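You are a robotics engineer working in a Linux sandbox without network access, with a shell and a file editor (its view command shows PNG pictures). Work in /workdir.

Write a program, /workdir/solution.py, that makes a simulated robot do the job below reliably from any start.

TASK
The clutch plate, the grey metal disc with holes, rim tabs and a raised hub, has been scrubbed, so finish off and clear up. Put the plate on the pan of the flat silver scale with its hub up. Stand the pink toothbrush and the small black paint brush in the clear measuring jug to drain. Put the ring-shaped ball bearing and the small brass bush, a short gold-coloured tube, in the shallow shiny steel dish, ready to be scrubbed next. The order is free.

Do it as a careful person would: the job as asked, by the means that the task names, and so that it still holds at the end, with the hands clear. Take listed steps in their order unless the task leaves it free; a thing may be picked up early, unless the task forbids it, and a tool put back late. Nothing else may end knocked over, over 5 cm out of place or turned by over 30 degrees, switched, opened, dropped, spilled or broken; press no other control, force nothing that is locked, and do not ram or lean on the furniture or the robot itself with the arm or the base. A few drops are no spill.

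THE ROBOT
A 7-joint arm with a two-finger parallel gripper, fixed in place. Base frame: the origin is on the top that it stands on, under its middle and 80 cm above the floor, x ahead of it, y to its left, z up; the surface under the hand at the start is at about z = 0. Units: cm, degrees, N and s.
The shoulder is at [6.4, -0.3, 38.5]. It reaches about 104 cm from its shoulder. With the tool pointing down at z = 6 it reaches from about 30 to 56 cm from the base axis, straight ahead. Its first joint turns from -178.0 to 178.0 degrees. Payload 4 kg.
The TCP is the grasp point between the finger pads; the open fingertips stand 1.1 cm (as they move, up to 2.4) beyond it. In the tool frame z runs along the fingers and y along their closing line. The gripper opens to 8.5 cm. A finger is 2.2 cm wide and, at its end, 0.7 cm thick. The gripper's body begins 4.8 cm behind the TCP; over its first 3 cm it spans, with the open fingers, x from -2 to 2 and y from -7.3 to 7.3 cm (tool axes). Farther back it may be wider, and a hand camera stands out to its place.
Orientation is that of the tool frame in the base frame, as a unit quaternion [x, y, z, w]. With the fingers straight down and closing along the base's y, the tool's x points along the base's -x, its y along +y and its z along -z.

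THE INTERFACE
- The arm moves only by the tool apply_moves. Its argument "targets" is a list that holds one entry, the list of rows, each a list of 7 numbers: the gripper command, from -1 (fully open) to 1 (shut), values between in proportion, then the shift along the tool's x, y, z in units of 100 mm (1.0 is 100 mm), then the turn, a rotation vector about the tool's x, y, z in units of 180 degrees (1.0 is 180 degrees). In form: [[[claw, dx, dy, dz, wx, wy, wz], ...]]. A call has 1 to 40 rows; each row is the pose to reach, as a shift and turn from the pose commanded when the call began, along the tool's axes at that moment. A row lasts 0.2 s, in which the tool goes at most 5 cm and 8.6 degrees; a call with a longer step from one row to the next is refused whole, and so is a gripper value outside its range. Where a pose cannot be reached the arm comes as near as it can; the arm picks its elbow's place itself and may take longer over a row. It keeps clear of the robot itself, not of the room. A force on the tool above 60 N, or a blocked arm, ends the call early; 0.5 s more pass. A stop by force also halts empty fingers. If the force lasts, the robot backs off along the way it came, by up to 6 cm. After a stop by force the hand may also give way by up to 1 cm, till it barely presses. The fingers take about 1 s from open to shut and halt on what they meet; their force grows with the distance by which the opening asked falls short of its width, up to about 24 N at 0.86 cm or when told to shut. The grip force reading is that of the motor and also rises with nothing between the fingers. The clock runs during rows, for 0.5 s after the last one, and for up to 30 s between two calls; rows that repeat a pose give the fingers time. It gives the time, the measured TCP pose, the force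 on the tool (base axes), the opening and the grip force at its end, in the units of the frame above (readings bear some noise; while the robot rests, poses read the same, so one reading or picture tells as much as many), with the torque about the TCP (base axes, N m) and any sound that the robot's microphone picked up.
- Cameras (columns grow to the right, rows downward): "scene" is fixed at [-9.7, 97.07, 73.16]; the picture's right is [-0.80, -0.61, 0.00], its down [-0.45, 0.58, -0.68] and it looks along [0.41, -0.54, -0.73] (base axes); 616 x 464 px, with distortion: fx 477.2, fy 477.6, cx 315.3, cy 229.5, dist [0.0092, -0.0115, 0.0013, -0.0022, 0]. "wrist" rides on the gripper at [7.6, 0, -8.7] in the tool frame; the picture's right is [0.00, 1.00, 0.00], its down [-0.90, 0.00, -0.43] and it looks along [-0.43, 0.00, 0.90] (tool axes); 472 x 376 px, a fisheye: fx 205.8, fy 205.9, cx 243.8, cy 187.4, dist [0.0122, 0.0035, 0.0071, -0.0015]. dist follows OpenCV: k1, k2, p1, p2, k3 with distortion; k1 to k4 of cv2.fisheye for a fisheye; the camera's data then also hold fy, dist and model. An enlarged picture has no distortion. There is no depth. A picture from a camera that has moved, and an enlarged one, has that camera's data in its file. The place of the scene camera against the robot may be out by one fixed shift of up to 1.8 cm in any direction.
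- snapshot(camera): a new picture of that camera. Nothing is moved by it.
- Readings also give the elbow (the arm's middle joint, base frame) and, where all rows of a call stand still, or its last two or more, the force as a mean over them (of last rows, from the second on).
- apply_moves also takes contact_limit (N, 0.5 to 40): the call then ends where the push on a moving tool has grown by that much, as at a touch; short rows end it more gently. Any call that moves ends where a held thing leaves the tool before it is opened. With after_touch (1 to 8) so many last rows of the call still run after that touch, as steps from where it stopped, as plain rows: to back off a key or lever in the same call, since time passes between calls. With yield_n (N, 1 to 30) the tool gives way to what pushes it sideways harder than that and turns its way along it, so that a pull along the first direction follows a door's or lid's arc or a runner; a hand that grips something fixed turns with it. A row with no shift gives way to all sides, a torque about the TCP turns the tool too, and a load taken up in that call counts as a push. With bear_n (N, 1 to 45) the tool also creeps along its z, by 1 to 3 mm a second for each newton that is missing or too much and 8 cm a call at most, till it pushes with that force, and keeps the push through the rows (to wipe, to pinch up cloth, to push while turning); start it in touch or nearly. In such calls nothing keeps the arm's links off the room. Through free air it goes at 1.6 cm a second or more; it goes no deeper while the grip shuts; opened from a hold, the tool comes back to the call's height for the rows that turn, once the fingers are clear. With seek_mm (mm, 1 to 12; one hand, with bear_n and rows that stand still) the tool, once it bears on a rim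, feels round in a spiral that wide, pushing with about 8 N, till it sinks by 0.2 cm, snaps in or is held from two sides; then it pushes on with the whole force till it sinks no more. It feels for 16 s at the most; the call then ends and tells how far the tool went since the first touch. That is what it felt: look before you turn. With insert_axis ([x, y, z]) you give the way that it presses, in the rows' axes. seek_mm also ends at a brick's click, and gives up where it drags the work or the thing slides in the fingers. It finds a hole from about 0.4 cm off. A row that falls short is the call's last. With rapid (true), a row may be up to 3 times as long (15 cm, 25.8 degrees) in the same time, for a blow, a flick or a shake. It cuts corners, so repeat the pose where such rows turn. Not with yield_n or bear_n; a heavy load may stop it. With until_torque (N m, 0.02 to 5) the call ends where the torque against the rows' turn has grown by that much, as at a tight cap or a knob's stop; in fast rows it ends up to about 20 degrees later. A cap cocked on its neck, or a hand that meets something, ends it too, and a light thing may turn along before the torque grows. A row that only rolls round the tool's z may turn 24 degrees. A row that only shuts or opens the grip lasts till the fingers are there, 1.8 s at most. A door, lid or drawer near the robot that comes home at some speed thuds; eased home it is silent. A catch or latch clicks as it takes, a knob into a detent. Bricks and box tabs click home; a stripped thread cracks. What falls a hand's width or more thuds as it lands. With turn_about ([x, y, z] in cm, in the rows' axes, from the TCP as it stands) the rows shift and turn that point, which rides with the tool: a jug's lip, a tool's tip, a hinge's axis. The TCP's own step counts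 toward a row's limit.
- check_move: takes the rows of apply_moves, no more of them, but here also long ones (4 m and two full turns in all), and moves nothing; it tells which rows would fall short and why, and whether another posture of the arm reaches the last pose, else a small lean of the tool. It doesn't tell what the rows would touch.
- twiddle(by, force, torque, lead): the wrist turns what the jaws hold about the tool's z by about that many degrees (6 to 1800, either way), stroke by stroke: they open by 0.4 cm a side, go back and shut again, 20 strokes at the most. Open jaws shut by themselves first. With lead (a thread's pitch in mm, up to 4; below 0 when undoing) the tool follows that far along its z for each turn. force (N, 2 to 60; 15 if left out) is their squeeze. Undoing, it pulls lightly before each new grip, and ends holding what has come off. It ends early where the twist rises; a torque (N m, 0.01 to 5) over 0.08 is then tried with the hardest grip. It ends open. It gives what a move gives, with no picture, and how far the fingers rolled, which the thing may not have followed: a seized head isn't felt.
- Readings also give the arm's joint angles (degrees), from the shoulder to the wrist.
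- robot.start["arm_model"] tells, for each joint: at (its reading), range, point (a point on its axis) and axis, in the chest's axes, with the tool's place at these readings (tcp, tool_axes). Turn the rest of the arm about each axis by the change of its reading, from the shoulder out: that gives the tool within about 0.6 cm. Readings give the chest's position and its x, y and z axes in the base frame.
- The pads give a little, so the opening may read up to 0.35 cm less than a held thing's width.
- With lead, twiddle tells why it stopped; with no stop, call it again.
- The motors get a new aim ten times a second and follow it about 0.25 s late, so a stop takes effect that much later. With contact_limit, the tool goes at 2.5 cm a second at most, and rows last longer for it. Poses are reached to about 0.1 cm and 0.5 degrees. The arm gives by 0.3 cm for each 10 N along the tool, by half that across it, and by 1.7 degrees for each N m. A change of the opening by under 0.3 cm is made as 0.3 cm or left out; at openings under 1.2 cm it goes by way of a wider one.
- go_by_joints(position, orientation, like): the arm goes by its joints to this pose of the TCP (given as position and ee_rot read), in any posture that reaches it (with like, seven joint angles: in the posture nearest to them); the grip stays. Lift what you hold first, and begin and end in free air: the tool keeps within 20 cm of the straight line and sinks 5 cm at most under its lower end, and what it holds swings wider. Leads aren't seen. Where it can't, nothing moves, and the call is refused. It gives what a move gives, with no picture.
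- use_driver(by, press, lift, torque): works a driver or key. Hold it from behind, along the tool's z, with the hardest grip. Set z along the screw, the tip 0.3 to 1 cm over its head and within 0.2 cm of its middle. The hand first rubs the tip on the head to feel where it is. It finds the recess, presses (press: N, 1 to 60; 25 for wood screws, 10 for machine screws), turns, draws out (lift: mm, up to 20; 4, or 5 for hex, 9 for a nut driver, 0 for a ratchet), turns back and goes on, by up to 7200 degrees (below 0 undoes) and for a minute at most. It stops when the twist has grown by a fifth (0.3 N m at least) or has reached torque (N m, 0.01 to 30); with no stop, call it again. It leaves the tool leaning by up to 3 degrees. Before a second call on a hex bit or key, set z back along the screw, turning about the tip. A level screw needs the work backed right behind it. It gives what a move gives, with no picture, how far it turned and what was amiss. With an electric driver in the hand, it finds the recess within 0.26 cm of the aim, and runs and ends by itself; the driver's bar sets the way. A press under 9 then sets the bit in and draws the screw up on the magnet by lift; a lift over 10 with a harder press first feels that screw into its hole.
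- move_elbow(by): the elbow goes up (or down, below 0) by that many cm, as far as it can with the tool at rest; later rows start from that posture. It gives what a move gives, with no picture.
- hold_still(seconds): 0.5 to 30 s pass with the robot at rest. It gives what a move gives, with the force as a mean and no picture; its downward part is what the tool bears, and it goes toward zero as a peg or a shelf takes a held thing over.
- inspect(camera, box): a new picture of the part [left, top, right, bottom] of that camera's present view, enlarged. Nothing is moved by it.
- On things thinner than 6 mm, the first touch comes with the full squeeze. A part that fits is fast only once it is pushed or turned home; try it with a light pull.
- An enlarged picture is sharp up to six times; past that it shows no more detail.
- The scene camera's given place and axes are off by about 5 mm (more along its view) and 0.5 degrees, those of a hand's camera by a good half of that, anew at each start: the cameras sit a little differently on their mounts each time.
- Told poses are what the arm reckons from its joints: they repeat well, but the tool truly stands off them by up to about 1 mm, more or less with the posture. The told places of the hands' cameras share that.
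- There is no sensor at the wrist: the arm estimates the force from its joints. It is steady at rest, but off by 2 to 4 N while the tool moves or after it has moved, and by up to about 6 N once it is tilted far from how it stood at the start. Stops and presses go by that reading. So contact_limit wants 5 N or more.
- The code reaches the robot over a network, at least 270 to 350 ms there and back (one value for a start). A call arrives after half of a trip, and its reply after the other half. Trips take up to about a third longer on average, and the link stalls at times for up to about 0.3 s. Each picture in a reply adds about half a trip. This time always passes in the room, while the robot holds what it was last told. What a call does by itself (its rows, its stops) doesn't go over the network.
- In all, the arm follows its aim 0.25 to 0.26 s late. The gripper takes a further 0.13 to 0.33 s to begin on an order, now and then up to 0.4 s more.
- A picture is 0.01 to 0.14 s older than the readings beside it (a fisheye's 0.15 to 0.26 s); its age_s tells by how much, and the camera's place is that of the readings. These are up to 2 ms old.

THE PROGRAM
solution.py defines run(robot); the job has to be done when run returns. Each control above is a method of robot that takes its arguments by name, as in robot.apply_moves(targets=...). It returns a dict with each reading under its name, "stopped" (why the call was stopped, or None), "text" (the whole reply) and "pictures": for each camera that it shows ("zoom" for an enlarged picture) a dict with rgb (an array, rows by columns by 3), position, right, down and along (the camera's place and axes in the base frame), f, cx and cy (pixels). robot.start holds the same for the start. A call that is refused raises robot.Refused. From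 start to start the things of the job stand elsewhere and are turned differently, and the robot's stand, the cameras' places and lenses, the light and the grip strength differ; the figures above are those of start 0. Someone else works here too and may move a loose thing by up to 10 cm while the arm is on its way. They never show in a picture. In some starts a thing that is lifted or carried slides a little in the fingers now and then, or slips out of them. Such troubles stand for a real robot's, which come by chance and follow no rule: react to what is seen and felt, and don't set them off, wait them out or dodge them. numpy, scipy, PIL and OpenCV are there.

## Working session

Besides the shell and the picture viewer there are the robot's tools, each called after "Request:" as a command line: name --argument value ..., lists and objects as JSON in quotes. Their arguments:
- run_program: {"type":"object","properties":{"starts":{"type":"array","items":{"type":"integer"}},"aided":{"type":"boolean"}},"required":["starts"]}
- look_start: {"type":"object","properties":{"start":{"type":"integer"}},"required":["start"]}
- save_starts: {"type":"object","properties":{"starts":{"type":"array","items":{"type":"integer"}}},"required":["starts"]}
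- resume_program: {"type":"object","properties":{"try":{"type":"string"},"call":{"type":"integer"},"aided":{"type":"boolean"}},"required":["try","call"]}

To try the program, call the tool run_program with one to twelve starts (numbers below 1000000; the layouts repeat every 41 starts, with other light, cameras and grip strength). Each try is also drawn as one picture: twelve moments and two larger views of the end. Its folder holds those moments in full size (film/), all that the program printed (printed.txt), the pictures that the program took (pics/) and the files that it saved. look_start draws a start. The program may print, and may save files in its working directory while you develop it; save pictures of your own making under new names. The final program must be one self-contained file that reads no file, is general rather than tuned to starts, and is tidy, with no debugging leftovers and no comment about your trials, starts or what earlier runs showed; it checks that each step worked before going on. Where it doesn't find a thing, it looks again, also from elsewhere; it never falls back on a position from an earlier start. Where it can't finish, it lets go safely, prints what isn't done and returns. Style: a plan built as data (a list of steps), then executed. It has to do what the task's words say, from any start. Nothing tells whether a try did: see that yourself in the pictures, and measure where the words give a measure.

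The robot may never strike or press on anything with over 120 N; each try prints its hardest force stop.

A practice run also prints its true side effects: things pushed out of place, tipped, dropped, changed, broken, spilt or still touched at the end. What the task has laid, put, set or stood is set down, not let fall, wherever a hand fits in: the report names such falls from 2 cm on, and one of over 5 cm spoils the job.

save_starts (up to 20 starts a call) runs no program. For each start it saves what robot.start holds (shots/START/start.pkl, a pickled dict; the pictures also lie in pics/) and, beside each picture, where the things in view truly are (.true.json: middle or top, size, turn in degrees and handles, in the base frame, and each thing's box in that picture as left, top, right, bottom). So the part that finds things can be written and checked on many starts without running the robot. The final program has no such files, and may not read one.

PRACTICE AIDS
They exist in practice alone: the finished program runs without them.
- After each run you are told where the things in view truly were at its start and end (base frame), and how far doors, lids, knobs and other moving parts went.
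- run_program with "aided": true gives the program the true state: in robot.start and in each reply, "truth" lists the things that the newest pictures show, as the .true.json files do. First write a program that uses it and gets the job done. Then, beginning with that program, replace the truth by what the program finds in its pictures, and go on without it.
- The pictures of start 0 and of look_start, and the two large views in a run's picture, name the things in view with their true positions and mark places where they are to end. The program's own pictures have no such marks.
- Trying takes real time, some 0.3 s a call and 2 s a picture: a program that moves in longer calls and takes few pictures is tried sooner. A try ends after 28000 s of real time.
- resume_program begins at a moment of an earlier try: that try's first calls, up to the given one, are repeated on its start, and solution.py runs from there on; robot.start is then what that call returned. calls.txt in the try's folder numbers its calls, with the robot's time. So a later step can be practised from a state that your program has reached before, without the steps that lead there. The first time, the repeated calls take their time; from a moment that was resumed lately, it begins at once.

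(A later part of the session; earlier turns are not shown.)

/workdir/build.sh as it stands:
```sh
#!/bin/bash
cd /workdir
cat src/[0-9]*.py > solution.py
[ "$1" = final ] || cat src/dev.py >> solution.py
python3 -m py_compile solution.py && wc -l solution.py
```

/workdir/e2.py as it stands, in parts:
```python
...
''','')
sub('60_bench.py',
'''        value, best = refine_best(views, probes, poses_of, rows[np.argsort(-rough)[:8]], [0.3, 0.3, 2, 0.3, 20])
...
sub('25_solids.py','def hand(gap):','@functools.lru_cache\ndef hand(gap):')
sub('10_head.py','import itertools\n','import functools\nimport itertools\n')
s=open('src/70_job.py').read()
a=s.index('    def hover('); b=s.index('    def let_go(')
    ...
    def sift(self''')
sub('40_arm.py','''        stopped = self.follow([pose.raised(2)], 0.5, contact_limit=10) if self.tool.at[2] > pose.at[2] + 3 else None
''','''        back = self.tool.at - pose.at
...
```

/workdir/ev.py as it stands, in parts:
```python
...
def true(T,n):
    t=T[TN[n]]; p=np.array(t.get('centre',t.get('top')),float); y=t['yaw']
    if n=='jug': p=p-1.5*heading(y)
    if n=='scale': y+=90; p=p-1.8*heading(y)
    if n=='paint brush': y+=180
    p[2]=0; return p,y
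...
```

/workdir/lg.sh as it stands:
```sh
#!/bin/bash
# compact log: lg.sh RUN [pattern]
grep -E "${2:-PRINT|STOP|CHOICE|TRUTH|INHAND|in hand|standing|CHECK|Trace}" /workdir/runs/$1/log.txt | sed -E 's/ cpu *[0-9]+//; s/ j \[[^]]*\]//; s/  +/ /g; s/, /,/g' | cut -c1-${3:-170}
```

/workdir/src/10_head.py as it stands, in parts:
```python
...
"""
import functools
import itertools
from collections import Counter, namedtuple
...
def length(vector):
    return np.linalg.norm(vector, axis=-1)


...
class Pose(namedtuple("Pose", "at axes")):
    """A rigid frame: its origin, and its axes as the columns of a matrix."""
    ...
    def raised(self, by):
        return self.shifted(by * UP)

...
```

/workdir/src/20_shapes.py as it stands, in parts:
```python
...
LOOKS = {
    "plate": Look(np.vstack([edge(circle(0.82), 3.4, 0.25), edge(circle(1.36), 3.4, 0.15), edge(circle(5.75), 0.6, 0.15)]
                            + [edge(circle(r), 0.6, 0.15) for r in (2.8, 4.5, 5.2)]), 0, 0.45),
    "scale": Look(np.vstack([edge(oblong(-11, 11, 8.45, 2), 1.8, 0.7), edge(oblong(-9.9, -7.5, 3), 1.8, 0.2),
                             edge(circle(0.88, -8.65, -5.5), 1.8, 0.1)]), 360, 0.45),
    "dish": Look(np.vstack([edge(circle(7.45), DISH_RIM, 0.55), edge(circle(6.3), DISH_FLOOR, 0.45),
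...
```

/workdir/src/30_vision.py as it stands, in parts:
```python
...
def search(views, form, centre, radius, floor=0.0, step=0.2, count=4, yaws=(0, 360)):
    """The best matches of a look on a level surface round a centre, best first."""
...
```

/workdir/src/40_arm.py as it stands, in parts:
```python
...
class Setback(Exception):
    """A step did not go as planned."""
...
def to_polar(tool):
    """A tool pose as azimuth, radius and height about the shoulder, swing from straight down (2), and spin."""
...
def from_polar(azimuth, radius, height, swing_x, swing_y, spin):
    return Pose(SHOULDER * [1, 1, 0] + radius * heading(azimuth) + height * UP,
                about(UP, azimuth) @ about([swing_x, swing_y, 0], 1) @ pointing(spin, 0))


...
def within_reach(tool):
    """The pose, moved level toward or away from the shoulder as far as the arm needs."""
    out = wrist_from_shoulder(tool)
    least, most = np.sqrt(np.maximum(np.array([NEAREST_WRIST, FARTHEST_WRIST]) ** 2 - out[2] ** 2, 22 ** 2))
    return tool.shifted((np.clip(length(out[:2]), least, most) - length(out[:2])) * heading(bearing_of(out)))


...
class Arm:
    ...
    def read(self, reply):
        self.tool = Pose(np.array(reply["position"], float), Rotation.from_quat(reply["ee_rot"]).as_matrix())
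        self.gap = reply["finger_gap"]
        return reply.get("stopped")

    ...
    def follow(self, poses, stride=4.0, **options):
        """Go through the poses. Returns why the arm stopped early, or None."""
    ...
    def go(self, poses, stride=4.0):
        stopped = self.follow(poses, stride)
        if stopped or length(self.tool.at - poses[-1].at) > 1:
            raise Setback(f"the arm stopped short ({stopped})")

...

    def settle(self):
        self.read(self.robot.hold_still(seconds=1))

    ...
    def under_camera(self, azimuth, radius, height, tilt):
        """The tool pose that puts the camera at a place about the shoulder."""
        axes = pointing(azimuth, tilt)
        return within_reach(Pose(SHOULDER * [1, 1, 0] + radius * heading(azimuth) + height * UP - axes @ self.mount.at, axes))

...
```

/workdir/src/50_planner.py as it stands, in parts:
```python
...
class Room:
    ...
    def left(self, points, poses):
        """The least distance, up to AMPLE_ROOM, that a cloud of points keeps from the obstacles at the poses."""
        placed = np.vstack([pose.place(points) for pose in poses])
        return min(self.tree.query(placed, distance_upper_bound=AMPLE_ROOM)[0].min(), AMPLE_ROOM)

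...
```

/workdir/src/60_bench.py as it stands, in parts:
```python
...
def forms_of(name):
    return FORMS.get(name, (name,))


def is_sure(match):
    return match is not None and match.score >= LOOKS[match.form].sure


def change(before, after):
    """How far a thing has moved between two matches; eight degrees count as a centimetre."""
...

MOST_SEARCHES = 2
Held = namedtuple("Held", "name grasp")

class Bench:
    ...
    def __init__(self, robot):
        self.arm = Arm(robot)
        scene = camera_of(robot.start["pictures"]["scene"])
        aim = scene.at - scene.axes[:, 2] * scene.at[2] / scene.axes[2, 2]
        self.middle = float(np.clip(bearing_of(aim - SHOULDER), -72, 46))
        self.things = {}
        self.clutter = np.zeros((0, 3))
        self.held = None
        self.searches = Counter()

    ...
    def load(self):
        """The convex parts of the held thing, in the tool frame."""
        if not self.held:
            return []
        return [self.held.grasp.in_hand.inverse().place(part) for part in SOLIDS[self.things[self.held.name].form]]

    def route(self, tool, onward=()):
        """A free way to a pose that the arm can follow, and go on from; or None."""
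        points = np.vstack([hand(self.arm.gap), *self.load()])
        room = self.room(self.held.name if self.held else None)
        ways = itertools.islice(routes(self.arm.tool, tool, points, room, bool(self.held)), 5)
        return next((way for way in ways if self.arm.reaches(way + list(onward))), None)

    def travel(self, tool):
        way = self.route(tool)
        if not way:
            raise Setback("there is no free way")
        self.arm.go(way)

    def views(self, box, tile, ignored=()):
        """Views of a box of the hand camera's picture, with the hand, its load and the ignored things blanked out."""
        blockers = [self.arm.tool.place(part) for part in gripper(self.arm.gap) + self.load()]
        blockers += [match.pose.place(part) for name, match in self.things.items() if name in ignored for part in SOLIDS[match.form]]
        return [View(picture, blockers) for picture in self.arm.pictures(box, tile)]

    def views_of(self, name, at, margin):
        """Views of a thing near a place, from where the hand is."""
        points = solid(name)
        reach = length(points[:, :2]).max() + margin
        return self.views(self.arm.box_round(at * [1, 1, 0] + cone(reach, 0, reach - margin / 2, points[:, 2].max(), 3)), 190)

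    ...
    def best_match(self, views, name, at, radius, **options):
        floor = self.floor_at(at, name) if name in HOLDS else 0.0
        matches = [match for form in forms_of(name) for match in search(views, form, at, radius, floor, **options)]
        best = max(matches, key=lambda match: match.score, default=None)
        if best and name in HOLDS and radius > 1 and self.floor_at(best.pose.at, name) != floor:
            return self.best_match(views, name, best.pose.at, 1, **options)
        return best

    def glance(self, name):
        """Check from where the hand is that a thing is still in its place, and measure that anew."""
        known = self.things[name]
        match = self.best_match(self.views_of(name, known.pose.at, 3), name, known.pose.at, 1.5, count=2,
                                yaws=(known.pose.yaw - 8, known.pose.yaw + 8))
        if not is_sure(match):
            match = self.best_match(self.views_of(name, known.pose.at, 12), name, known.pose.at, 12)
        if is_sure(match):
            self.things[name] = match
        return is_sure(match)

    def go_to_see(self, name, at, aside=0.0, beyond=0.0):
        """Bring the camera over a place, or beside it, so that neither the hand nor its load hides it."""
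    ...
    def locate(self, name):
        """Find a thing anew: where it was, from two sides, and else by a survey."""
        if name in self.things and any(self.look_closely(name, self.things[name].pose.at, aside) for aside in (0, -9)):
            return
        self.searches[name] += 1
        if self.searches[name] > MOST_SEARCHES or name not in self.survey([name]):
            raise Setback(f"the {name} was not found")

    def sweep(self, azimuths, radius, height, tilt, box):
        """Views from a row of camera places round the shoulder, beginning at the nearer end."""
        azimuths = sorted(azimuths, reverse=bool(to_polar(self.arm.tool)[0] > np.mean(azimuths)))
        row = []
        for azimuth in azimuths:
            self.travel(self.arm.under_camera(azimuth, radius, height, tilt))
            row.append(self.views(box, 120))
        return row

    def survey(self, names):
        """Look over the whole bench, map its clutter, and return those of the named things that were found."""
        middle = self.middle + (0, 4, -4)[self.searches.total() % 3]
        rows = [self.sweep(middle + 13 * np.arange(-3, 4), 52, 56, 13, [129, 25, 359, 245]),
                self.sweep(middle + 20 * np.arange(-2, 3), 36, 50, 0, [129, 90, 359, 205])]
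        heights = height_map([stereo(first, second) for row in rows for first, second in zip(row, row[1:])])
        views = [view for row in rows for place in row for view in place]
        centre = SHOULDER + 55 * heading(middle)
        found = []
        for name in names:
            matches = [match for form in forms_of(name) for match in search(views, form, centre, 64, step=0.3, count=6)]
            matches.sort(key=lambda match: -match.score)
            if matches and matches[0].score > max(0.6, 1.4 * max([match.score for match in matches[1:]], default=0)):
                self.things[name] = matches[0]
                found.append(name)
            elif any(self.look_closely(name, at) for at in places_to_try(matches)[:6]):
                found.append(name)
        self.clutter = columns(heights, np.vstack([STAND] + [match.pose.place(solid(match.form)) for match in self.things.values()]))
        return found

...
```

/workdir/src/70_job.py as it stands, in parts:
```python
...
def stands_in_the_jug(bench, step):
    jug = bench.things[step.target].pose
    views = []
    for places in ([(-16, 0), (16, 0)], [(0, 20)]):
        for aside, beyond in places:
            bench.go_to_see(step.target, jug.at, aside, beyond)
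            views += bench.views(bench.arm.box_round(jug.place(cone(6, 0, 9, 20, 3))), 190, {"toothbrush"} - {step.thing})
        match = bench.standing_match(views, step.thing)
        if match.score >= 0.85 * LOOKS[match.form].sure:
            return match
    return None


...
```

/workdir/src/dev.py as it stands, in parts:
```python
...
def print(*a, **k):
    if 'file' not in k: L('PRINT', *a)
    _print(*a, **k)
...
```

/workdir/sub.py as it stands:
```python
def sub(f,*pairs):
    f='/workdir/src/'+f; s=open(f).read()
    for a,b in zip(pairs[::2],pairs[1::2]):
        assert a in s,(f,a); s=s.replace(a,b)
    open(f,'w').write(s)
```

```bash
cd /workdir && python3 - <<'E'
from sub import sub
sub('40_arm.py','''    def settle(self):
''','''    def square_up(self):
        """Rise well above the bench, and go by the joints into the plain posture: elbow up, wrist unwound."""
        self.follow([within_reach(self.tool.raised(max(0, 46 - self.tool.at[2])))])
        azimuth = float(to_polar(self.tool)[0])
        pose = from_polar(azimuth, 42, 46, 0, 0, 0)
        with contextlib.suppress(self.robot.Refused):
            self.read(self.robot.go_by_joints(position=pose.at.tolist(), like=[azimuth, 14, 0, 80, 0, 86, 0],
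                                              orientation=Rotation.from_matrix(pose.axes).as_quat().tolist()))

    def settle(self):
''')
sub('10_head.py','import functools\n','import contextlib\nimport functools\n')
sub('60_bench.py','''def is_sure(match):
    return match is not None and match.score >= LOOKS[match.form].sure
''','''def is_sure(match, factor=1.0):
    return match is not None and match.score >= factor * LOOKS[match.form].sure


def best_of(matches):
    return max(filter(None, matches), key=lambda match: match.score, default=None)
''',
'''        matches = [match for form in forms_of(name) for match in search(views, form, at, radius, floor, **options)]
        best = max(matches, key=lambda match: match.score, default=None)
''','''        best = best_of(match for form in forms_of(name) for match in search(views, form, at, radius, floor, **options))
''',
'''        """Check from where the hand is that a thing is still in its place, and measure that anew."""
''','''        """Look from where the hand is for a thing in or near its place, and measure that anew.

        The hand may hide much of it, so a weaker match will do if it shows the thing unmoved.
        """
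''',
'''        if not is_sure(match):
            match = self.best_match(self.views_of(name, known.pose.at, 12), name, known.pose.at, 12)
        if is_sure(match):
            self.things[name] = match
        return is_sure(match)

    def go_to_see''','''        if not is_sure(match, 1.2):
            match = best_of([match, self.best_match(self.views_of(name, known.pose.at, 12), name, known.pose.at, 12)])
        if match and name not in HOLDS and length(match.pose.at - known.pose.at) < UNMOVED:
            match = match._replace(pose=Pose(match.pose.at, known.pose.axes))
        seen = is_sure(match) or (is_sure(match, 0.7) and change(known, match) < UNMOVED)
        if seen:
            self.things[name] = match
        return seen

    def go_to_see''',
'MOST_SEARCHES = 2\n','SURVEY_SHIFTS = (0, 4, -4)\nUNMOVED = 0.7\n',
'self.searches = Counter()','self.surveys = Counter()',
'''        self.searches[name] += 1
        if self.searches[name] > MOST_SEARCHES or name not in self.survey([name]):
''','''        if name not in self.survey([name]):
''',
'''            self.travel(self.arm.under_camera(azimuth, radius, height, tilt))
            row.append(self.views(box, 120))
''','''            way = self.route(self.arm.under_camera(azimuth, radius, height, tilt))
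            if way:
                self.arm.go(way)
                row.append(self.views(box, 120))
''',
'''        """Look over the whole bench, map its clutter, and return those of the named things that were found."""
        middle = self.middle + (0, 4, -4)[self.searches.total() % 3]
''','''        """Look over the whole bench, map its clutter, and return those of the named things that were found.

        Each survey for a thing is made from other places, as long as there are any left.
        """
        count = min(self.surveys[name] for name in names)
        if count >= len(SURVEY_SHIFTS):
            return []
        self.surveys.update(names)
        if not self.held:
            self.arm.square_up()
        middle = self.middle + SURVEY_SHIFTS[count]
''',
'''        views = [view for row in rows for place in row for view in place]
''','''        views = [view for row in rows for place in row for view in place]
        if not views:
            raise Setback("there is no way to look over the bench")
''')
sub('70_job.py','if match.score >= 0.85 * LOOKS[match.form].sure:','if is_sure(match, 0.85):')
E
./build.sh
```

```text
1378 solution.py
```

Request:
run_program --starts '[50,14,16,29]' --aided true

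```text
start 50: the program ran to its end; ended at 615 s after 338 calls; force stops 0; side effects: none; picture: runs/018_start50/film.png
truly, at the start (base frame, cm): clutch plate middle [54.0, 13.3, 1.7], turned -27.0 degrees; parts scale pan top [81.2, 17.8, 1.8], turned -135.0 degrees; toothbrush middle [53.7, -8.6, 0.7], turned 80.0 degrees; measuring jug middle [32.2, -8.8, 7.3], turned -135.0 degrees; oil brush middle [82.7, -6.2, 0.7], turned -118.0 degrees; ball bearing middle [35.4, 6.6, 0.8], turned -57.0 degrees; bolt dish middle [61.7, 34.4, 2.1], turned 74.0 degrees; brass bush middle [45.3, 2.0, 1.1], turned -141.0 degrees
truly, at the end (base frame, cm): clutch plate middle [81.1, 17.9, 3.5], turned -27.0 degrees; parts scale pan top [81.2, 17.8, 1.8], turned -135.0 degrees; toothbrush middle [34.1, -5.9, 8.6], turned 128.0 degrees; measuring jug middle [32.2, -8.8, 7.3], turned -135.0 degrees; oil brush middle [32.3, -7.3, 8.0], turned -58.0 degrees; ball bearing middle [63.4, 35.4, 2.2], turned -42.0 degrees; bolt dish middle [61.7, 34.4, 2.1], turned 74.0 degrees; brass bush middle [58.6, 32.5, 2.5], turned -111.0 degrees
truly, parts that move: parts scale tare button slides from 0 (shut) to 2 (open) mm: -0 at the start, -0 to -0 on the way, -0 at the end
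Done: put the brass bush in the steel dish
Done: put the ball bearing in the steel dish
Done: put the clutch plate on the scale's pan, hub up
Done: stand the paint brush in the jug
Done: stand the toothbrush in the jug

start 14: the program ran to its end; ended at 600 s after 342 calls; force stops 0; side effects: none; picture: runs/018_start14/film.png
truly, at the start (base frame, cm): clutch plate middle [26.3, 47.4, 1.7], turned 2.0 degrees; parts scale pan top [44.8, 70.0, 1.8], turned -90.0 degrees; toothbrush middle [44.1, 31.9, 0.7], turned 125.0 degrees; measuring jug middle [28.3, 21.6, 7.3], turned -80.0 degrees; oil brush middle [58.4, 48.4, 0.7], turned -152.0 degrees; ball bearing middle [17.8, 61.0, 0.8], turned 102.0 degrees; bolt dish middle [18.0, 75.9, 2.1], turned 0.0 degrees; brass bush middle [38.6, 19.5, 1.1], turned -147.0 degrees
truly, at the end (base frame, cm): clutch plate middle [44.4, 69.8, 3.5], turned 4.0 degrees; parts scale pan top [44.8, 70.0, 1.8], turned -90.0 degrees; toothbrush middle [27.2, 27.6, 9.7], turned 103.0 degrees; measuring jug middle [28.3, 21.6, 7.3], turned -80.0 degrees; oil brush middle [27.8, 20.2, 8.8], turned 92.0 degrees; ball bearing middle [18.2, 73.8, 2.2], turned 118.0 degrees; bolt dish middle [18.0, 75.9, 2.1], turned 0.0 degrees; brass bush middle [18.6, 79.4, 2.5], turned -162.0 degrees
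truly, parts that move: parts scale tare button slides from 0 (shut) to 2 (open) mm: -0 at the start, -0 to -0 on the way, -0 at the end
Done: put the brass bush in the steel dish
Done: put the ball bearing in the steel dish
Done: put the clutch plate on the scale's pan, hub up
Done: stand the paint brush in the jug
Done: stand the toothbrush in the jug

start 16: the program ran to its end; ended at 604 s after 327 calls; force stops 0; side effects: none; picture: runs/018_start16/film.png
truly, at the start (base frame, cm): clutch plate middle [58.2, 1.1, 1.7], turned 163.0 degrees; parts scale pan top [74.1, 10.8, 1.8], turned -135.0 degrees; toothbrush middle [46.6, -15.7, 0.7], turned 80.0 degrees; measuring jug middle [29.3, -10.2, 7.3], turned -121.0 degrees; oil brush middle [64.9, -20.4, 0.7], turned 28.0 degrees; ball bearing middle [46.0, 14.9, 0.8], turned 25.0 degrees; bolt dish middle [54.7, 29.9, 2.1], turned 75.0 degrees; brass bush middle [43.1, 20.2, 1.1], turned -89.0 degrees; parts scale tare button middle [62.9, 14.2, 1.9], slid to -0.0 (shut 0.0, open 0.2)
truly, at the end (base frame, cm): clutch plate middle [74.1, 10.8, 3.5], turned 178.0 degrees; parts scale pan top [74.1, 10.8, 1.8], turned -135.0 degrees; toothbrush middle [29.4, -8.7, 8.5], turned 150.0 degrees; measuring jug middle [29.3, -10.2, 7.3], turned -121.0 degrees; oil brush middle [27.3, -9.1, 8.7], turned -1.0 degrees; ball bearing middle [56.4, 30.9, 2.2], turned 40.0 degrees; bolt dish middle [54.7, 29.9, 2.1], turned 75.0 degrees; brass bush middle [51.6, 28.1, 2.5], turned -165.0 degrees
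truly, parts that move: parts scale tare button slides from 0 (shut) to 2 (open) mm: -0 at the start, -0 to -0 on the way, -0 at the end
Done: put the brass bush in the steel dish
Done: put the ball bearing in the steel dish
Done: put the clutch plate on the scale's pan, hub up
Done: stand the paint brush in the jug
Done: stand the toothbrush in the jug

start 29: the program ran to its end; ended at 622 s after 328 calls; force stops 0; side effects: none; picture: runs/018_start29/film.png
truly, at the start (base frame, cm): clutch plate middle [42.2, 45.7, 1.7], turned -100.0 degrees; parts scale pan top [44.8, 65.0, 1.8], turned -90.0 degrees; toothbrush middle [44.1, 26.9, 0.7], turned 125.0 degrees; measuring jug middle [29.0, 11.5, 7.3], turned -90.0 degrees; oil brush middle [65.4, 36.5, 0.7], turned 113.0 degrees; ball bearing middle [27.5, 53.6, 0.8], turned -99.0 degrees; bolt dish middle [16.3, 68.5, 2.1], turned -87.0 degrees; brass bush middle [18.2, 27.8, 1.1], turned 37.0 degrees
truly, at the end (base frame, cm): clutch plate middle [44.7, 65.1, 3.5], turned -85.0 degrees; parts scale pan top [44.8, 65.0, 1.8], turned -90.0 degrees; toothbrush middle [28.0, 16.8, 9.7], turned 130.0 degrees; measuring jug middle [29.0, 11.5, 7.3], turned -90.0 degrees; oil brush middle [27.4, 10.8, 8.7], turned 61.0 degrees; ball bearing middle [16.2, 70.5, 2.2], turned -84.0 degrees; bolt dish middle [16.3, 68.5, 2.1], turned -87.0 degrees; brass bush middle [15.6, 64.9, 2.5], turned 52.0 degrees
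truly, parts that move: parts scale tare button slides from 0 (shut) to 2 (open) mm: -0 at the start, -0 to -0 on the way, -0 at the end
Done: put the brass bush in the steel dish
Done: put the ball bearing in the steel dish
Done: put the clutch plate on the scale's pan, hub up
Done: stand the paint brush in the jug
Done: stand the toothbrush in the jug
```

View /workdir/runs/018_start14/film.png

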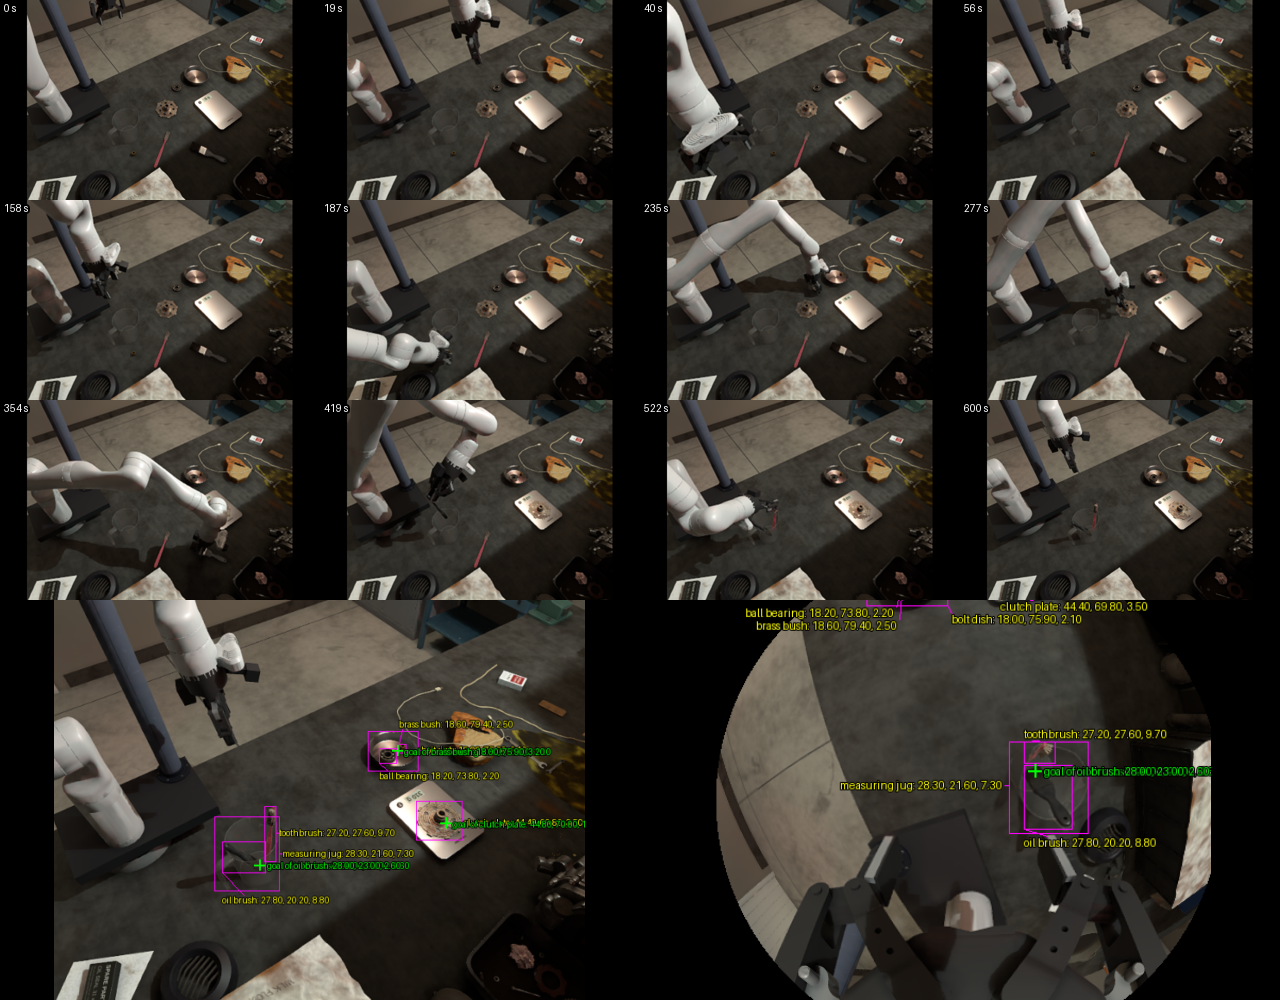

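```bash
cd /workdir; for s in 50 14 16 29; do echo == $s; ./lg.sh 018_start$s "PRINT Set|STOP|CHOICE|TRUTH|in hand|standing|CHECK|Trace" 150; done
```

```text
== 50
[ 89 176s] CHOICE bush final cost 0.00 tilt 0 at [0.0,0.0,2.5] width 1.6
[119 226s] CHOICE bearing final cost 0.15 tilt 0 at [0.0,0.0,2.2] width 5.2
[123 240s] TRUTH moved ball bearing [35.4,6.6,0.8] -> [39.1,12.4,0.8] yaw -57.0 -57.0 tilt 0
[124 241s] TRUTH moved ball bearing [39.1,12.4,0.8] -> [40.0,13.8,0.8] yaw -57.0 -57.0 tilt 0
[129 241s] CHOICE bearing final cost 0.00 tilt 0 at [0.0,0.0,2.2] width 5.2
[159 294s] CHOICE plate final cost 0.52 tilt 18 at [-0.4,-0.1,3.6] width 3.1
[192 336s] CHOICE paint brush STAGING cost 2.30 tilt -24 at [1.8,0.2,2.8] width 1.6
[205 367s] TRUTH moved oil brush [82.7,-6.2,0.7] -> [82.2,-5.9,0.7] yaw -118.0 -130.0 tilt 2
[214 389s] CHOICE paint brush final cost 0.23 tilt 20 at [7.0,-0.0,2.8] width 2.3
[235 428s] in hand 31 ([0.06,-0.17,-0.33],[-0.0,-3.0,1.5])
[256 469s] standing 34 paint brush 0.57 at [32.0,-5.7,8.0] yaw 117 lean 26 | err [-0.21,1.02] yaw -1 z 8.2 tilt 61
[256 469s] CHOICE toothbrush final cost 0.75 tilt 40 at [8.4,-0.0,2.7] width 1.5
[277 513s] in hand 38 ([-0.22,-0.0,-0.18],[0.0,-1.5,-0.0])
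[283 530s] TRUTH moved oil brush [32.2,-6.7,8.2] -> [32.3,-7.3,8.0] yaw -62.0 -58.0 tilt 58
[299 558s] standing 41 toothbrush 0.91 at [33.8,-5.9,8.4] yaw 129 lean 31 | err [-0.3,-0.05] yaw 1 z 8.6 tilt 99
[326 597s] standing 49 paint brush 0.50 at [32.0,-6.3,7.8] yaw 122 lean 29 | err [-0.29,0.98] yaw 0 z 8.0 tilt 58
[338 614s] standing 51 toothbrush 0.91 at [33.8,-5.9,8.4] yaw 129 lean 31 | err [-0.29,-0.03] yaw 1 z 8.6 tilt 99
== 14
[ 81 161s] CHOICE bush final cost 1.59 tilt 26 at [0.2,-0.7,2.8] width 1.6
[112 216s] CHOICE bearing final cost 0.16 tilt 10 at [-0.0,-0.2,2.4] width 5.2
[150 268s] CHOICE plate final cost 0.52 tilt 18 at [-0.2,-0.3,3.6] width 3.1
[195 323s] CHOICE paint brush STAGING cost 0.01 tilt 0 at [-2.8,0.0,2.4] width 4.0
[217 370s] CHOICE paint brush final cost 0.27 tilt 30 at [7.4,-0.0,2.8] width 2.3
[238 415s] in hand 31 ([0.03,-0.0,-0.17],[0.0,-1.5,-0.0])
[259 457s] standing 34 paint brush 0.74 at [27.6,19.3,8.4] yaw -88 lean 20 | err [-0.18,-0.85] yaw 0 z 8.8 tilt 70
[259 457s] CHOICE toothbrush final cost 0.60 tilt 30 at [8.0,-0.0,2.8] width 1.5
[280 498s] in hand 38 ([-0.44,-0.0,-0.36],[0.0,-3.0,-0.0])
[286 515s] move 10cl [27.5,25.6,19.2] gap 1.59 33N Fz 1.3 INHAND [-0.53,0.1,0.12] tilt 82/85 STOP stopped in row 9: the force on the tool changed by a
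[302 544s] standing 41 toothbrush 0.93 at [26.5,27.5,9.6] yaw 97 lean 12 | err [-0.71,-0.09] yaw -6 z 9.7 tilt 77
[329 582s] standing 49 paint brush 0.74 at [27.6,19.3,8.4] yaw -88 lean 20 | err [-0.17,-0.88] yaw -0 z 8.8 tilt 70
[341 600s] standing 51 toothbrush 0.93 at [26.3,27.4,9.6] yaw 100 lean 12 | err [-0.89,-0.16] yaw -3 z 9.7 tilt 77
== 16
[ 82 164s] CHOICE bush final cost 0.31 tilt 0 at [0.0,0.0,2.5] width 1.6
[113 222s] CHOICE bearing final cost 0.00 tilt 0 at [0.0,0.0,2.2] width 5.2
[143 271s] CHOICE plate final cost 0.00 tilt 0 at [0.0,0.0,3.3] width 3.1
[178 315s] CHOICE paint brush STAGING cost 0.10 tilt 0 at [-2.8,0.0,2.4] width 4.0
[198 363s] CHOICE paint brush final cost 0.17 tilt 20 at [7.0,-0.0,2.8] width 2.3
[203 378s] TRUTH moved oil brush [61.5,-9.5,0.7] -> [65.1,-17.6,0.7] yaw 1.0 -7.0 tilt 0
[212 379s] CHOICE paint brush final cost 0.01 tilt 30 at [7.4,-0.0,2.8] width 2.3
[231 425s] in hand 30 ([-0.22,-0.0,-0.17],[0.0,-1.5,-0.0])
[252 466s] standing 33 paint brush 0.58 at [26.2,-9.5,8.6] yaw 179 lean 18 | err [-1.08,-0.44] yaw -0 z 8.7 tilt 70
[252 466s] CHOICE toothbrush final cost 0.48 tilt 30 at [8.0,-0.0,2.8] width 1.5
[273 508s] in hand 37 ([-0.22,-0.0,-0.18],[0.0,-1.5,-0.0])
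[292 548s] standing 40 toothbrush 0.77 at [29.1,-8.3,8.2] yaw 150 lean 31 | err [-0.29,0.42] yaw -0 z 8.5 tilt 96
[317 586s] standing 48 paint brush 0.58 at [25.9,-9.5,8.6] yaw 176 lean 17 | err [-1.36,-0.4] yaw -3 z 8.7 tilt 69
[327 603s] standing 50 toothbrush 0.81 at [28.6,-8.6,8.2] yaw 149 lean 33 | err [-0.78,0.07] yaw -1 z 8.5 tilt 96
== 29
[ 88 179s] CHOICE bush final cost 0.08 tilt 0 at [0.0,0.0,2.5] width 1.6
[118 233s] CHOICE bearing final cost 0.16 tilt 10 at [-0.0,-0.2,2.4] width 5.2
[148 284s] CHOICE plate final cost 0.16 tilt 10 at [-0.1,-0.1,3.5] width 3.1
[183 330s] CHOICE paint brush STAGING cost 0.35 tilt 0 at [2.6,0.0,2.5] width 1.6
[205 385s] CHOICE paint brush final cost 0.04 tilt 30 at [7.4,-0.0,2.8] width 2.3
[225 430s] in hand 28 ([-0.0,-0.0,0.0],[0.0,0.0,0.0])
[246 472s] standing 31 paint brush 0.63 at [27.0,9.7,8.5] yaw -118 lean 19 | err [-0.44,-1.05] yaw 1 z 8.7 tilt 70
[246 472s] CHOICE toothbrush final cost 0.57 tilt 30 at [8.0,-0.0,2.8] width 1.5
[267 515s] in hand 35 ([-0.22,-0.0,-0.18],[0.0,-1.5,-0.0])
[289 562s] standing 38 toothbrush 0.92 at [27.7,17.4,9.6] yaw 128 lean 11 | err [-0.3,0.61] yaw -2 z 9.7 tilt 75
[316 603s] standing 46 paint brush 0.67 at [26.9,9.7,8.5] yaw -120 lean 18 | err [-0.5,-1.12] yaw -1 z 8.7 tilt 70
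[328 622s] standing 48 toothbrush 0.93 at [27.4,17.3,9.5] yaw 128 lean 12 | err [-0.58,0.46] yaw -2 z 9.7 tilt 75
```

```bash
cd /workdir && ls shots/14 shots/14/pics; python3 - <<'E'
import json,glob
for f in glob.glob('/workdir/shots/14/pics/*scene*.true.json'):
    d=json.load(open(f))
    for t in (d if isinstance(d,list) else d.get('things',d)):
        if any(k in str(t.get('name')) for k in ('brush','jug','goal','plate','dish')): print(t)
E
```

```text
shots/14:
pics
start.pkl

shots/14/pics:
000_scene.json
000_scene.png
000_scene.true.json
000_wrist.json
000_wrist.png
000_wrist.true.json
{'name': 'clutch plate', 'centre': [26.3, 47.4, 1.7], 'size': [12.3, 12.3, 3.4], 'yaw': 2.0, 'tilt': 0, 'foot_top_z': [0.0, 3.4], 'box': [298, 231, 350, 275]}
{'name': 'toothbrush', 'centre': [44.1, 31.9, 0.7], 'size': [19.0, 1.6, 1.5], 'yaw': 125.0, 'tilt': 3, 'foot_top_z': [0.0, 1.5], 'box': [295, 304, 331, 389]}
{'name': 'measuring jug', 'centre': [28.3, 21.6, 7.3], 'size': [17.3, 12.0, 14.5], 'yaw': -80.0, 'tilt': 0, 'foot_top_z': [0.0, 14.5], 'handles': [[29.7, 13.6, 8.0]], 'box': [186, 251, 261, 337]}
{'name': 'oil brush', 'centre': [58.4, 48.4, 0.7], 'size': [17.6, 4.1, 1.3], 'yaw': -152.0, 'tilt': 0, 'foot_top_z': [0.0, 1.3], 'handles': [[63.0, 50.8, 0.6]], 'box': [377, 327, 464, 379]}
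{'name': 'bolt dish', 'centre': [18.0, 75.9, 2.1], 'size': [15.0, 14.6, 4.2], 'yaw': 0.0, 'tilt': 0, 'foot_top_z': [0.0, 4.2], 'box': [364, 152, 422, 198]}
```

Request:
run_program --starts '[60,61,62,63,64,65,66,67]' --aided true

```text
start 60: the simulator could not run this start; take another

start 61: the simulator could not run this start; take another

start 62: the simulator could not run this start; take another

start 63: the simulator could not run this start; take another

start 64: the program ran to its end; ended at 663 s after 340 calls; force stops 0; side effects: none; picture: runs/019_start64/film.png
truly, at the start (base frame, cm): clutch plate middle [40.2, 49.7, 1.7], turned 85.0 degrees; parts scale pan top [44.8, 70.0, 1.8], turned -90.0 degrees; toothbrush middle [44.1, 31.9, 0.7], turned 125.0 degrees; measuring jug middle [27.4, 20.2, 7.3], turned -174.0 degrees; oil brush middle [58.9, 44.4, 0.7], turned 119.0 degrees; ball bearing middle [22.3, 56.2, 0.8], turned 156.0 degrees; bolt dish middle [16.7, 73.8, 2.1], turned -104.0 degrees; brass bush middle [28.2, 54.7, 1.1], turned 169.0 degrees; 14 mm T wrench middle [82.7, 12.1, 21.1], turned -90.0 degrees; exhaust stub middle [75.0, 24.9, 7.5], turned -90.0 degrees; fan cowl middle [43.9, 0.0, 2.3], turned -60.0 degrees; 12 mm T wrench middle [87.6, 11.5, 20.3], turned -90.0 degrees; woven sack middle [85.7, -1.4, 18.8], its own corners [[56.1, 22.4, 19.8], [55.7, -22.5, 10.1], [116.1, -22.4, 12.1], [115.3, 26.9, 16.0]], 89% lying open
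truly, at the end (base frame, cm): clutch plate middle [44.2, 69.8, 3.5], turned 85.0 degrees; parts scale pan top [44.8, 70.0, 1.8], turned -90.0 degrees; toothbrush middle [28.4, 19.8, 8.4], turned -155.0 degrees; measuring jug middle [27.4, 20.2, 7.3], turned -174.0 degrees; oil brush middle [29.0, 17.9, 8.6], turned 89.0 degrees; ball bearing middle [16.5, 74.9, 2.2], turned 172.0 degrees; bolt dish middle [16.7, 73.8, 2.1], turned -104.0 degrees; brass bush middle [16.2, 69.9, 2.5], turned -117.0 degrees
truly, parts that move: parts scale tare button slides from 0 (shut) to 2 (open) mm: -0 at the start, -0 to -0 on the way, -0 at the end
Done: put the brass bush in the steel dish
Done: put the ball bearing in the steel dish
Done: put the clutch plate on the scale's pan, hub up
Done: stand the paint brush in the jug
Done: stand the toothbrush in the jug

start 65: the simulator could not run this start; take another

start 66: the program did not end by itself; ended at 64 s after 64 calls; force stops 0; side effects: none; picture: runs/019_start66/film.png
truly, at the start (base frame, cm): clutch plate middle [34.3, 51.8, 1.7], turned -77.0 degrees; parts scale pan top [44.8, 70.0, 1.8], turned -90.0 degrees; toothbrush middle [44.1, 31.9, 0.7], turned 125.0 degrees; measuring jug middle [29.0, 16.5, 7.3], turned -90.0 degrees; oil brush middle [61.2, 61.5, 0.7], turned 81.0 degrees; ball bearing middle [21.4, 54.3, 0.8], turned 139.0 degrees; bolt dish middle [18.5, 77.3, 2.1], turned -164.0 degrees; brass bush middle [35.7, 38.9, 1.1], turned 12.0 degrees; exhaust stub middle [75.0, 24.9, 7.5], turned -90.0 degrees; 14 mm T wrench middle [82.7, 12.1, 21.1], turned -90.0 degrees; fan cowl middle [43.9, 0.0, 2.3], turned -60.0 degrees
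truly, at the end (base frame, cm): clutch plate middle [34.3, 51.8, 1.7], turned -77.0 degrees; parts scale pan top [44.8, 70.0, 1.8], turned -90.0 degrees; toothbrush middle [44.1, 31.9, 0.7], turned 125.0 degrees; measuring jug middle [29.0, 16.5, 7.3], turned -90.0 degrees; oil brush middle [61.2, 61.5, 0.7], turned 81.0 degrees; ball bearing middle [21.4, 54.3, 0.8], turned 139.0 degrees; bolt dish middle [18.5, 77.3, 2.1], turned -164.0 degrees; brass bush middle [35.7, 38.9, 1.1], turned 12.0 degrees; fan cowl middle [43.9, 0.0, 2.3], turned -60.0 degrees; oil seal box middle [33.8, -17.4, 1.3], turned -28.0 degrees

start 67: the simulator could not run this start; take another
```

```bash
cd /workdir; ls runs | grep 019; for s in 60 61 66; do echo == $s; ls runs/019_start$s | head; tail -3 runs/019_start$s/log.txt | cut -c1-200; tail -5 runs/019_start$s/printed.txt; tail -3 runs/019_start$s/calls.txt | cut -c1-200; done; free -m; df -h /workdir /tmp | cat; du -sh runs; cat /sys/fs/cgroup/memory.max /sys/fs/cgroup/memory.peak /sys/fs/cgroup/memory.events 2>/dev/null
```

```text
019_start60
019_start61
019_start62
019_start63
019_start64
019_start65
019_start66
019_start67
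== 60
k001_look_scale.pkl
log.txt
pics
printed.txt
solution.py
[ 66    69s cpu  50]   move 13 [45.3,23.5,35.7] gap 8.52 0N Fz 0.5 j [35,19,6,92,-2,64,2] 
[ 67    73s cpu  50]   move 13 [41.5,52.1,30.2] gap 8.52 0N Fz 0.7 j [55,42,0,66,0,63,0] 
[ 71    73s cpu  52] match 1 r 12 scale 0.94 at [43.2, 54.6, 0.0] yaw 0 | err [0.19, -0.39] yaw 0 z 1.8 tilt None
== 61
k001_look_scale.pkl
log.txt
pics
printed.txt
solution.py
[ 64    55s cpu  48] route to [60.0, 70.0, 30.0, 0.0, -13.0, 0.0] (18, 'top', 41)
[ 65    62s cpu  48]   move 20 [41.1,61.1,29.8] gap 8.52 0N Fz 1.3 j [61,51,3,49,-3,68,2] 
[ 69    62s cpu  51] match 1 r 12 scale 0.91 at [43.2, 65.1, 0.0] yaw -0 | err [0.17, 0.05] yaw -0 z 1.8 tilt None
== 66
calls.txt
film
film.png
log.txt
pics
printed.txt
solution.py
[ 58    59s cpu   5]   move 7 [31.8,11.7,41.3] gap 8.53 0N Fz 1.8 j [26,-3,2,108,0,75,0] 
[ 61    59s cpu   5] route to [4.0, 28.0, 41.0, 0.0, -0.0, 0.0] (5, 'top', 41)
[ 62    63s cpu   5]   move 7 [34.3,2.2,41.4] gap 8.53 0N Fz -0.6 j [16,-3,11,108,1,75,-1] 
62 62.7 s apply_moves
63 63.0 s inspect
64 63.5 s inspect
               total        used        free      shared  buff/cache   available
Mem:            3984         397        3136          13         712        3587
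Swap:              0           0           0
Filesystem      Size  Used Avail Use% Mounted on
/dev/vda        252G  4.8G   77G   6% /
/dev/vda        252G  4.8G   77G   6% /
3.3G	runstail: cannot open 'runs/019_start60/calls.txt' for reading: No such file or directory
tail: cannot open 'runs/019_start61/calls.txt' for reading: No such file or directory
```

```bash
cd /workdir && (dmesg 2>/dev/null | grep -i -E "oom|killed" | tail -8); ls runs/019_start66/pics | wc -l; ls runs/019_start66/pics | head -5; python3 - <<'E'
import glob,cv2
for f in sorted(glob.glob('/workdir/runs/019_start66/pics/*zoom*.png'))[::6]: print(f, cv2.imread(f).shape)
E
cat runs/019_start66/pics/$(ls runs/019_start66/pics | grep zoom.json | head -1); grep -n "survey\|match" runs/019_start64/log.txt | head -8 | cut -c1-150
```

```text
80
000_scene.json
000_scene.png
000_wrist.json
000_wrist.png
006_zoom.json
/workdir/runs/019_start66/pics/006_zoom.png (472, 472, 3)
/workdir/runs/019_start66/pics/015_zoom.png (472, 472, 3)
/workdir/runs/019_start66/pics/027_zoom.png (472, 472, 3)
/workdir/runs/019_start66/pics/036_zoom.png (472, 472, 3)
/workdir/runs/019_start66/pics/047_zoom.png (472, 472, 3)
/workdir/runs/019_start66/pics/059_zoom.png (472, 472, 3)
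/workdir/runs/019_start66/pics/073_zoom.png (472, 472, 3)
{"position": [57.8, 4.94, 55.99], "right": [0.0948, -0.9955, 0.0014], "down": [-0.9717, -0.0922, 0.2174], "along": [-0.2163, -0.022, -0.9761], "f": 482.0, "cx": 437.5, "cy": 584.7, "age_s": 0.234}29:[ 68    70s cpu  34] match 1 r 12 bush 0.98 at [28.0, 54.6, 0.0] yaw 0 | err [-0.17, -0.15] yaw -169 z 1.1 tilt 0
32:[ 74   134s cpu 100] match 2 r 12 scale 0.83 at [43.0, 69.7, 0.0] yaw -1 | err [0.01, -0.3] yaw -1 z 1.8 tilt None
35:[ 80   167s cpu 126] match 3 r 12 jug 0.68 at [28.7, 20.3, 0.0] yaw -174 | err [-0.2, -0.11] yaw -0 z 7.3 tilt 0
38:[ 86   190s cpu 141] match 4 r 12 paint brush 0.69 at [58.7, 44.1, 0.0] yaw -61 | err [-0.21, -0.26] yaw 0 z 0.7 tilt 0
41:[ 92   208s cpu 152] match 5 r 12 toothbrush 0.98 at [43.8, 32.0, 0.0] yaw 124 | err [-0.33, 0.1] yaw -1 z 0.7 tilt 3
42:[ 92   208s cpu 152] survey (['dish', 'bush', 'bearing', 'scale', 'plate', 'jug', 'paint brush', 'toothbrush'],) clutter 15258
54:[ 95   220s cpu 155] match 6 r 1.5 bush 0.98 at [28.2, 54.7, 0.0] yaw 0 | err [-0.04, 0.03] yaw -169 z 1.1 tilt 0
57:[ 98   226s cpu 155] match 7 r 1.5 bush 0.97 at [28.3, 54.8, 0.0] yaw 0 | err [0.08, 0.05] yaw -169 z 1.1 tilt 0
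```

```bash
cd /workdir && rm -rf src_bak2 && cp -r src src_bak2 && grep -n "\.seen\|\.grey\|\.cues\|lookup(" src/[0-9]*.py | cut -c1-170; python3 -c "import cv2; print(cv2.__version__, cv2.getNumThreads())"
```

```text
src/30_vision.py:7:def lookup(image, pixels):
src/30_vision.py:54:        self.seen = seen.astype(np.float32)
src/30_vision.py:57:        self.grey = light.mean(2)
src/30_vision.py:58:        self.cues = np.zeros((*seen.shape, 4), np.float32)
src/30_vision.py:60:            self.cues[seen] = np.dstack([*self.edges(light, seen), *self.colours(light, seen)])[seen]
src/30_vision.py:90:        cues = lookup(self.cues, pixels)
src/30_vision.py:93:        share = lookup(self.seen, pixels)[..., 0] @ np.maximum(probes[:, 6:].sum(1), 0)
src/30_vision.py:129:    soft = [cv2.GaussianBlur(view.cues, (0, 0), 0.5 * step / view.step) for view in views]
src/30_vision.py:134:        count = sum(lookup(view.seen, at) for view, at in zip(views, pixels))
src/30_vision.py:135:        layers[z] = sum(lookup(cues, at) for cues, at in zip(soft, pixels)) / np.maximum(count, 1)
src/35_stereo.py:6:        grain = cv2.GaussianBlur(view.grey, (0, 0), 0.1 / view.step) - cv2.GaussianBlur(view.grey, (0, 0), 0.8 / view.step)
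src/35_stereo.py:9:        total = total + lookup(grain * view.seen, pixels)[..., 0]
src/35_stereo.py:10:        count = count + lookup(view.seen, pixels)[..., 0]
src/35_stereo.py:27:    a, b = left.astype(np.float32) - 128, lookup(right, back)[..., 0].astype(np.float32) - 128
src/35_stereo.py:29:    both = in_left & (lookup(in_right.astype(np.uint8), back)[..., 0] > 0)
4.12.0 2
```

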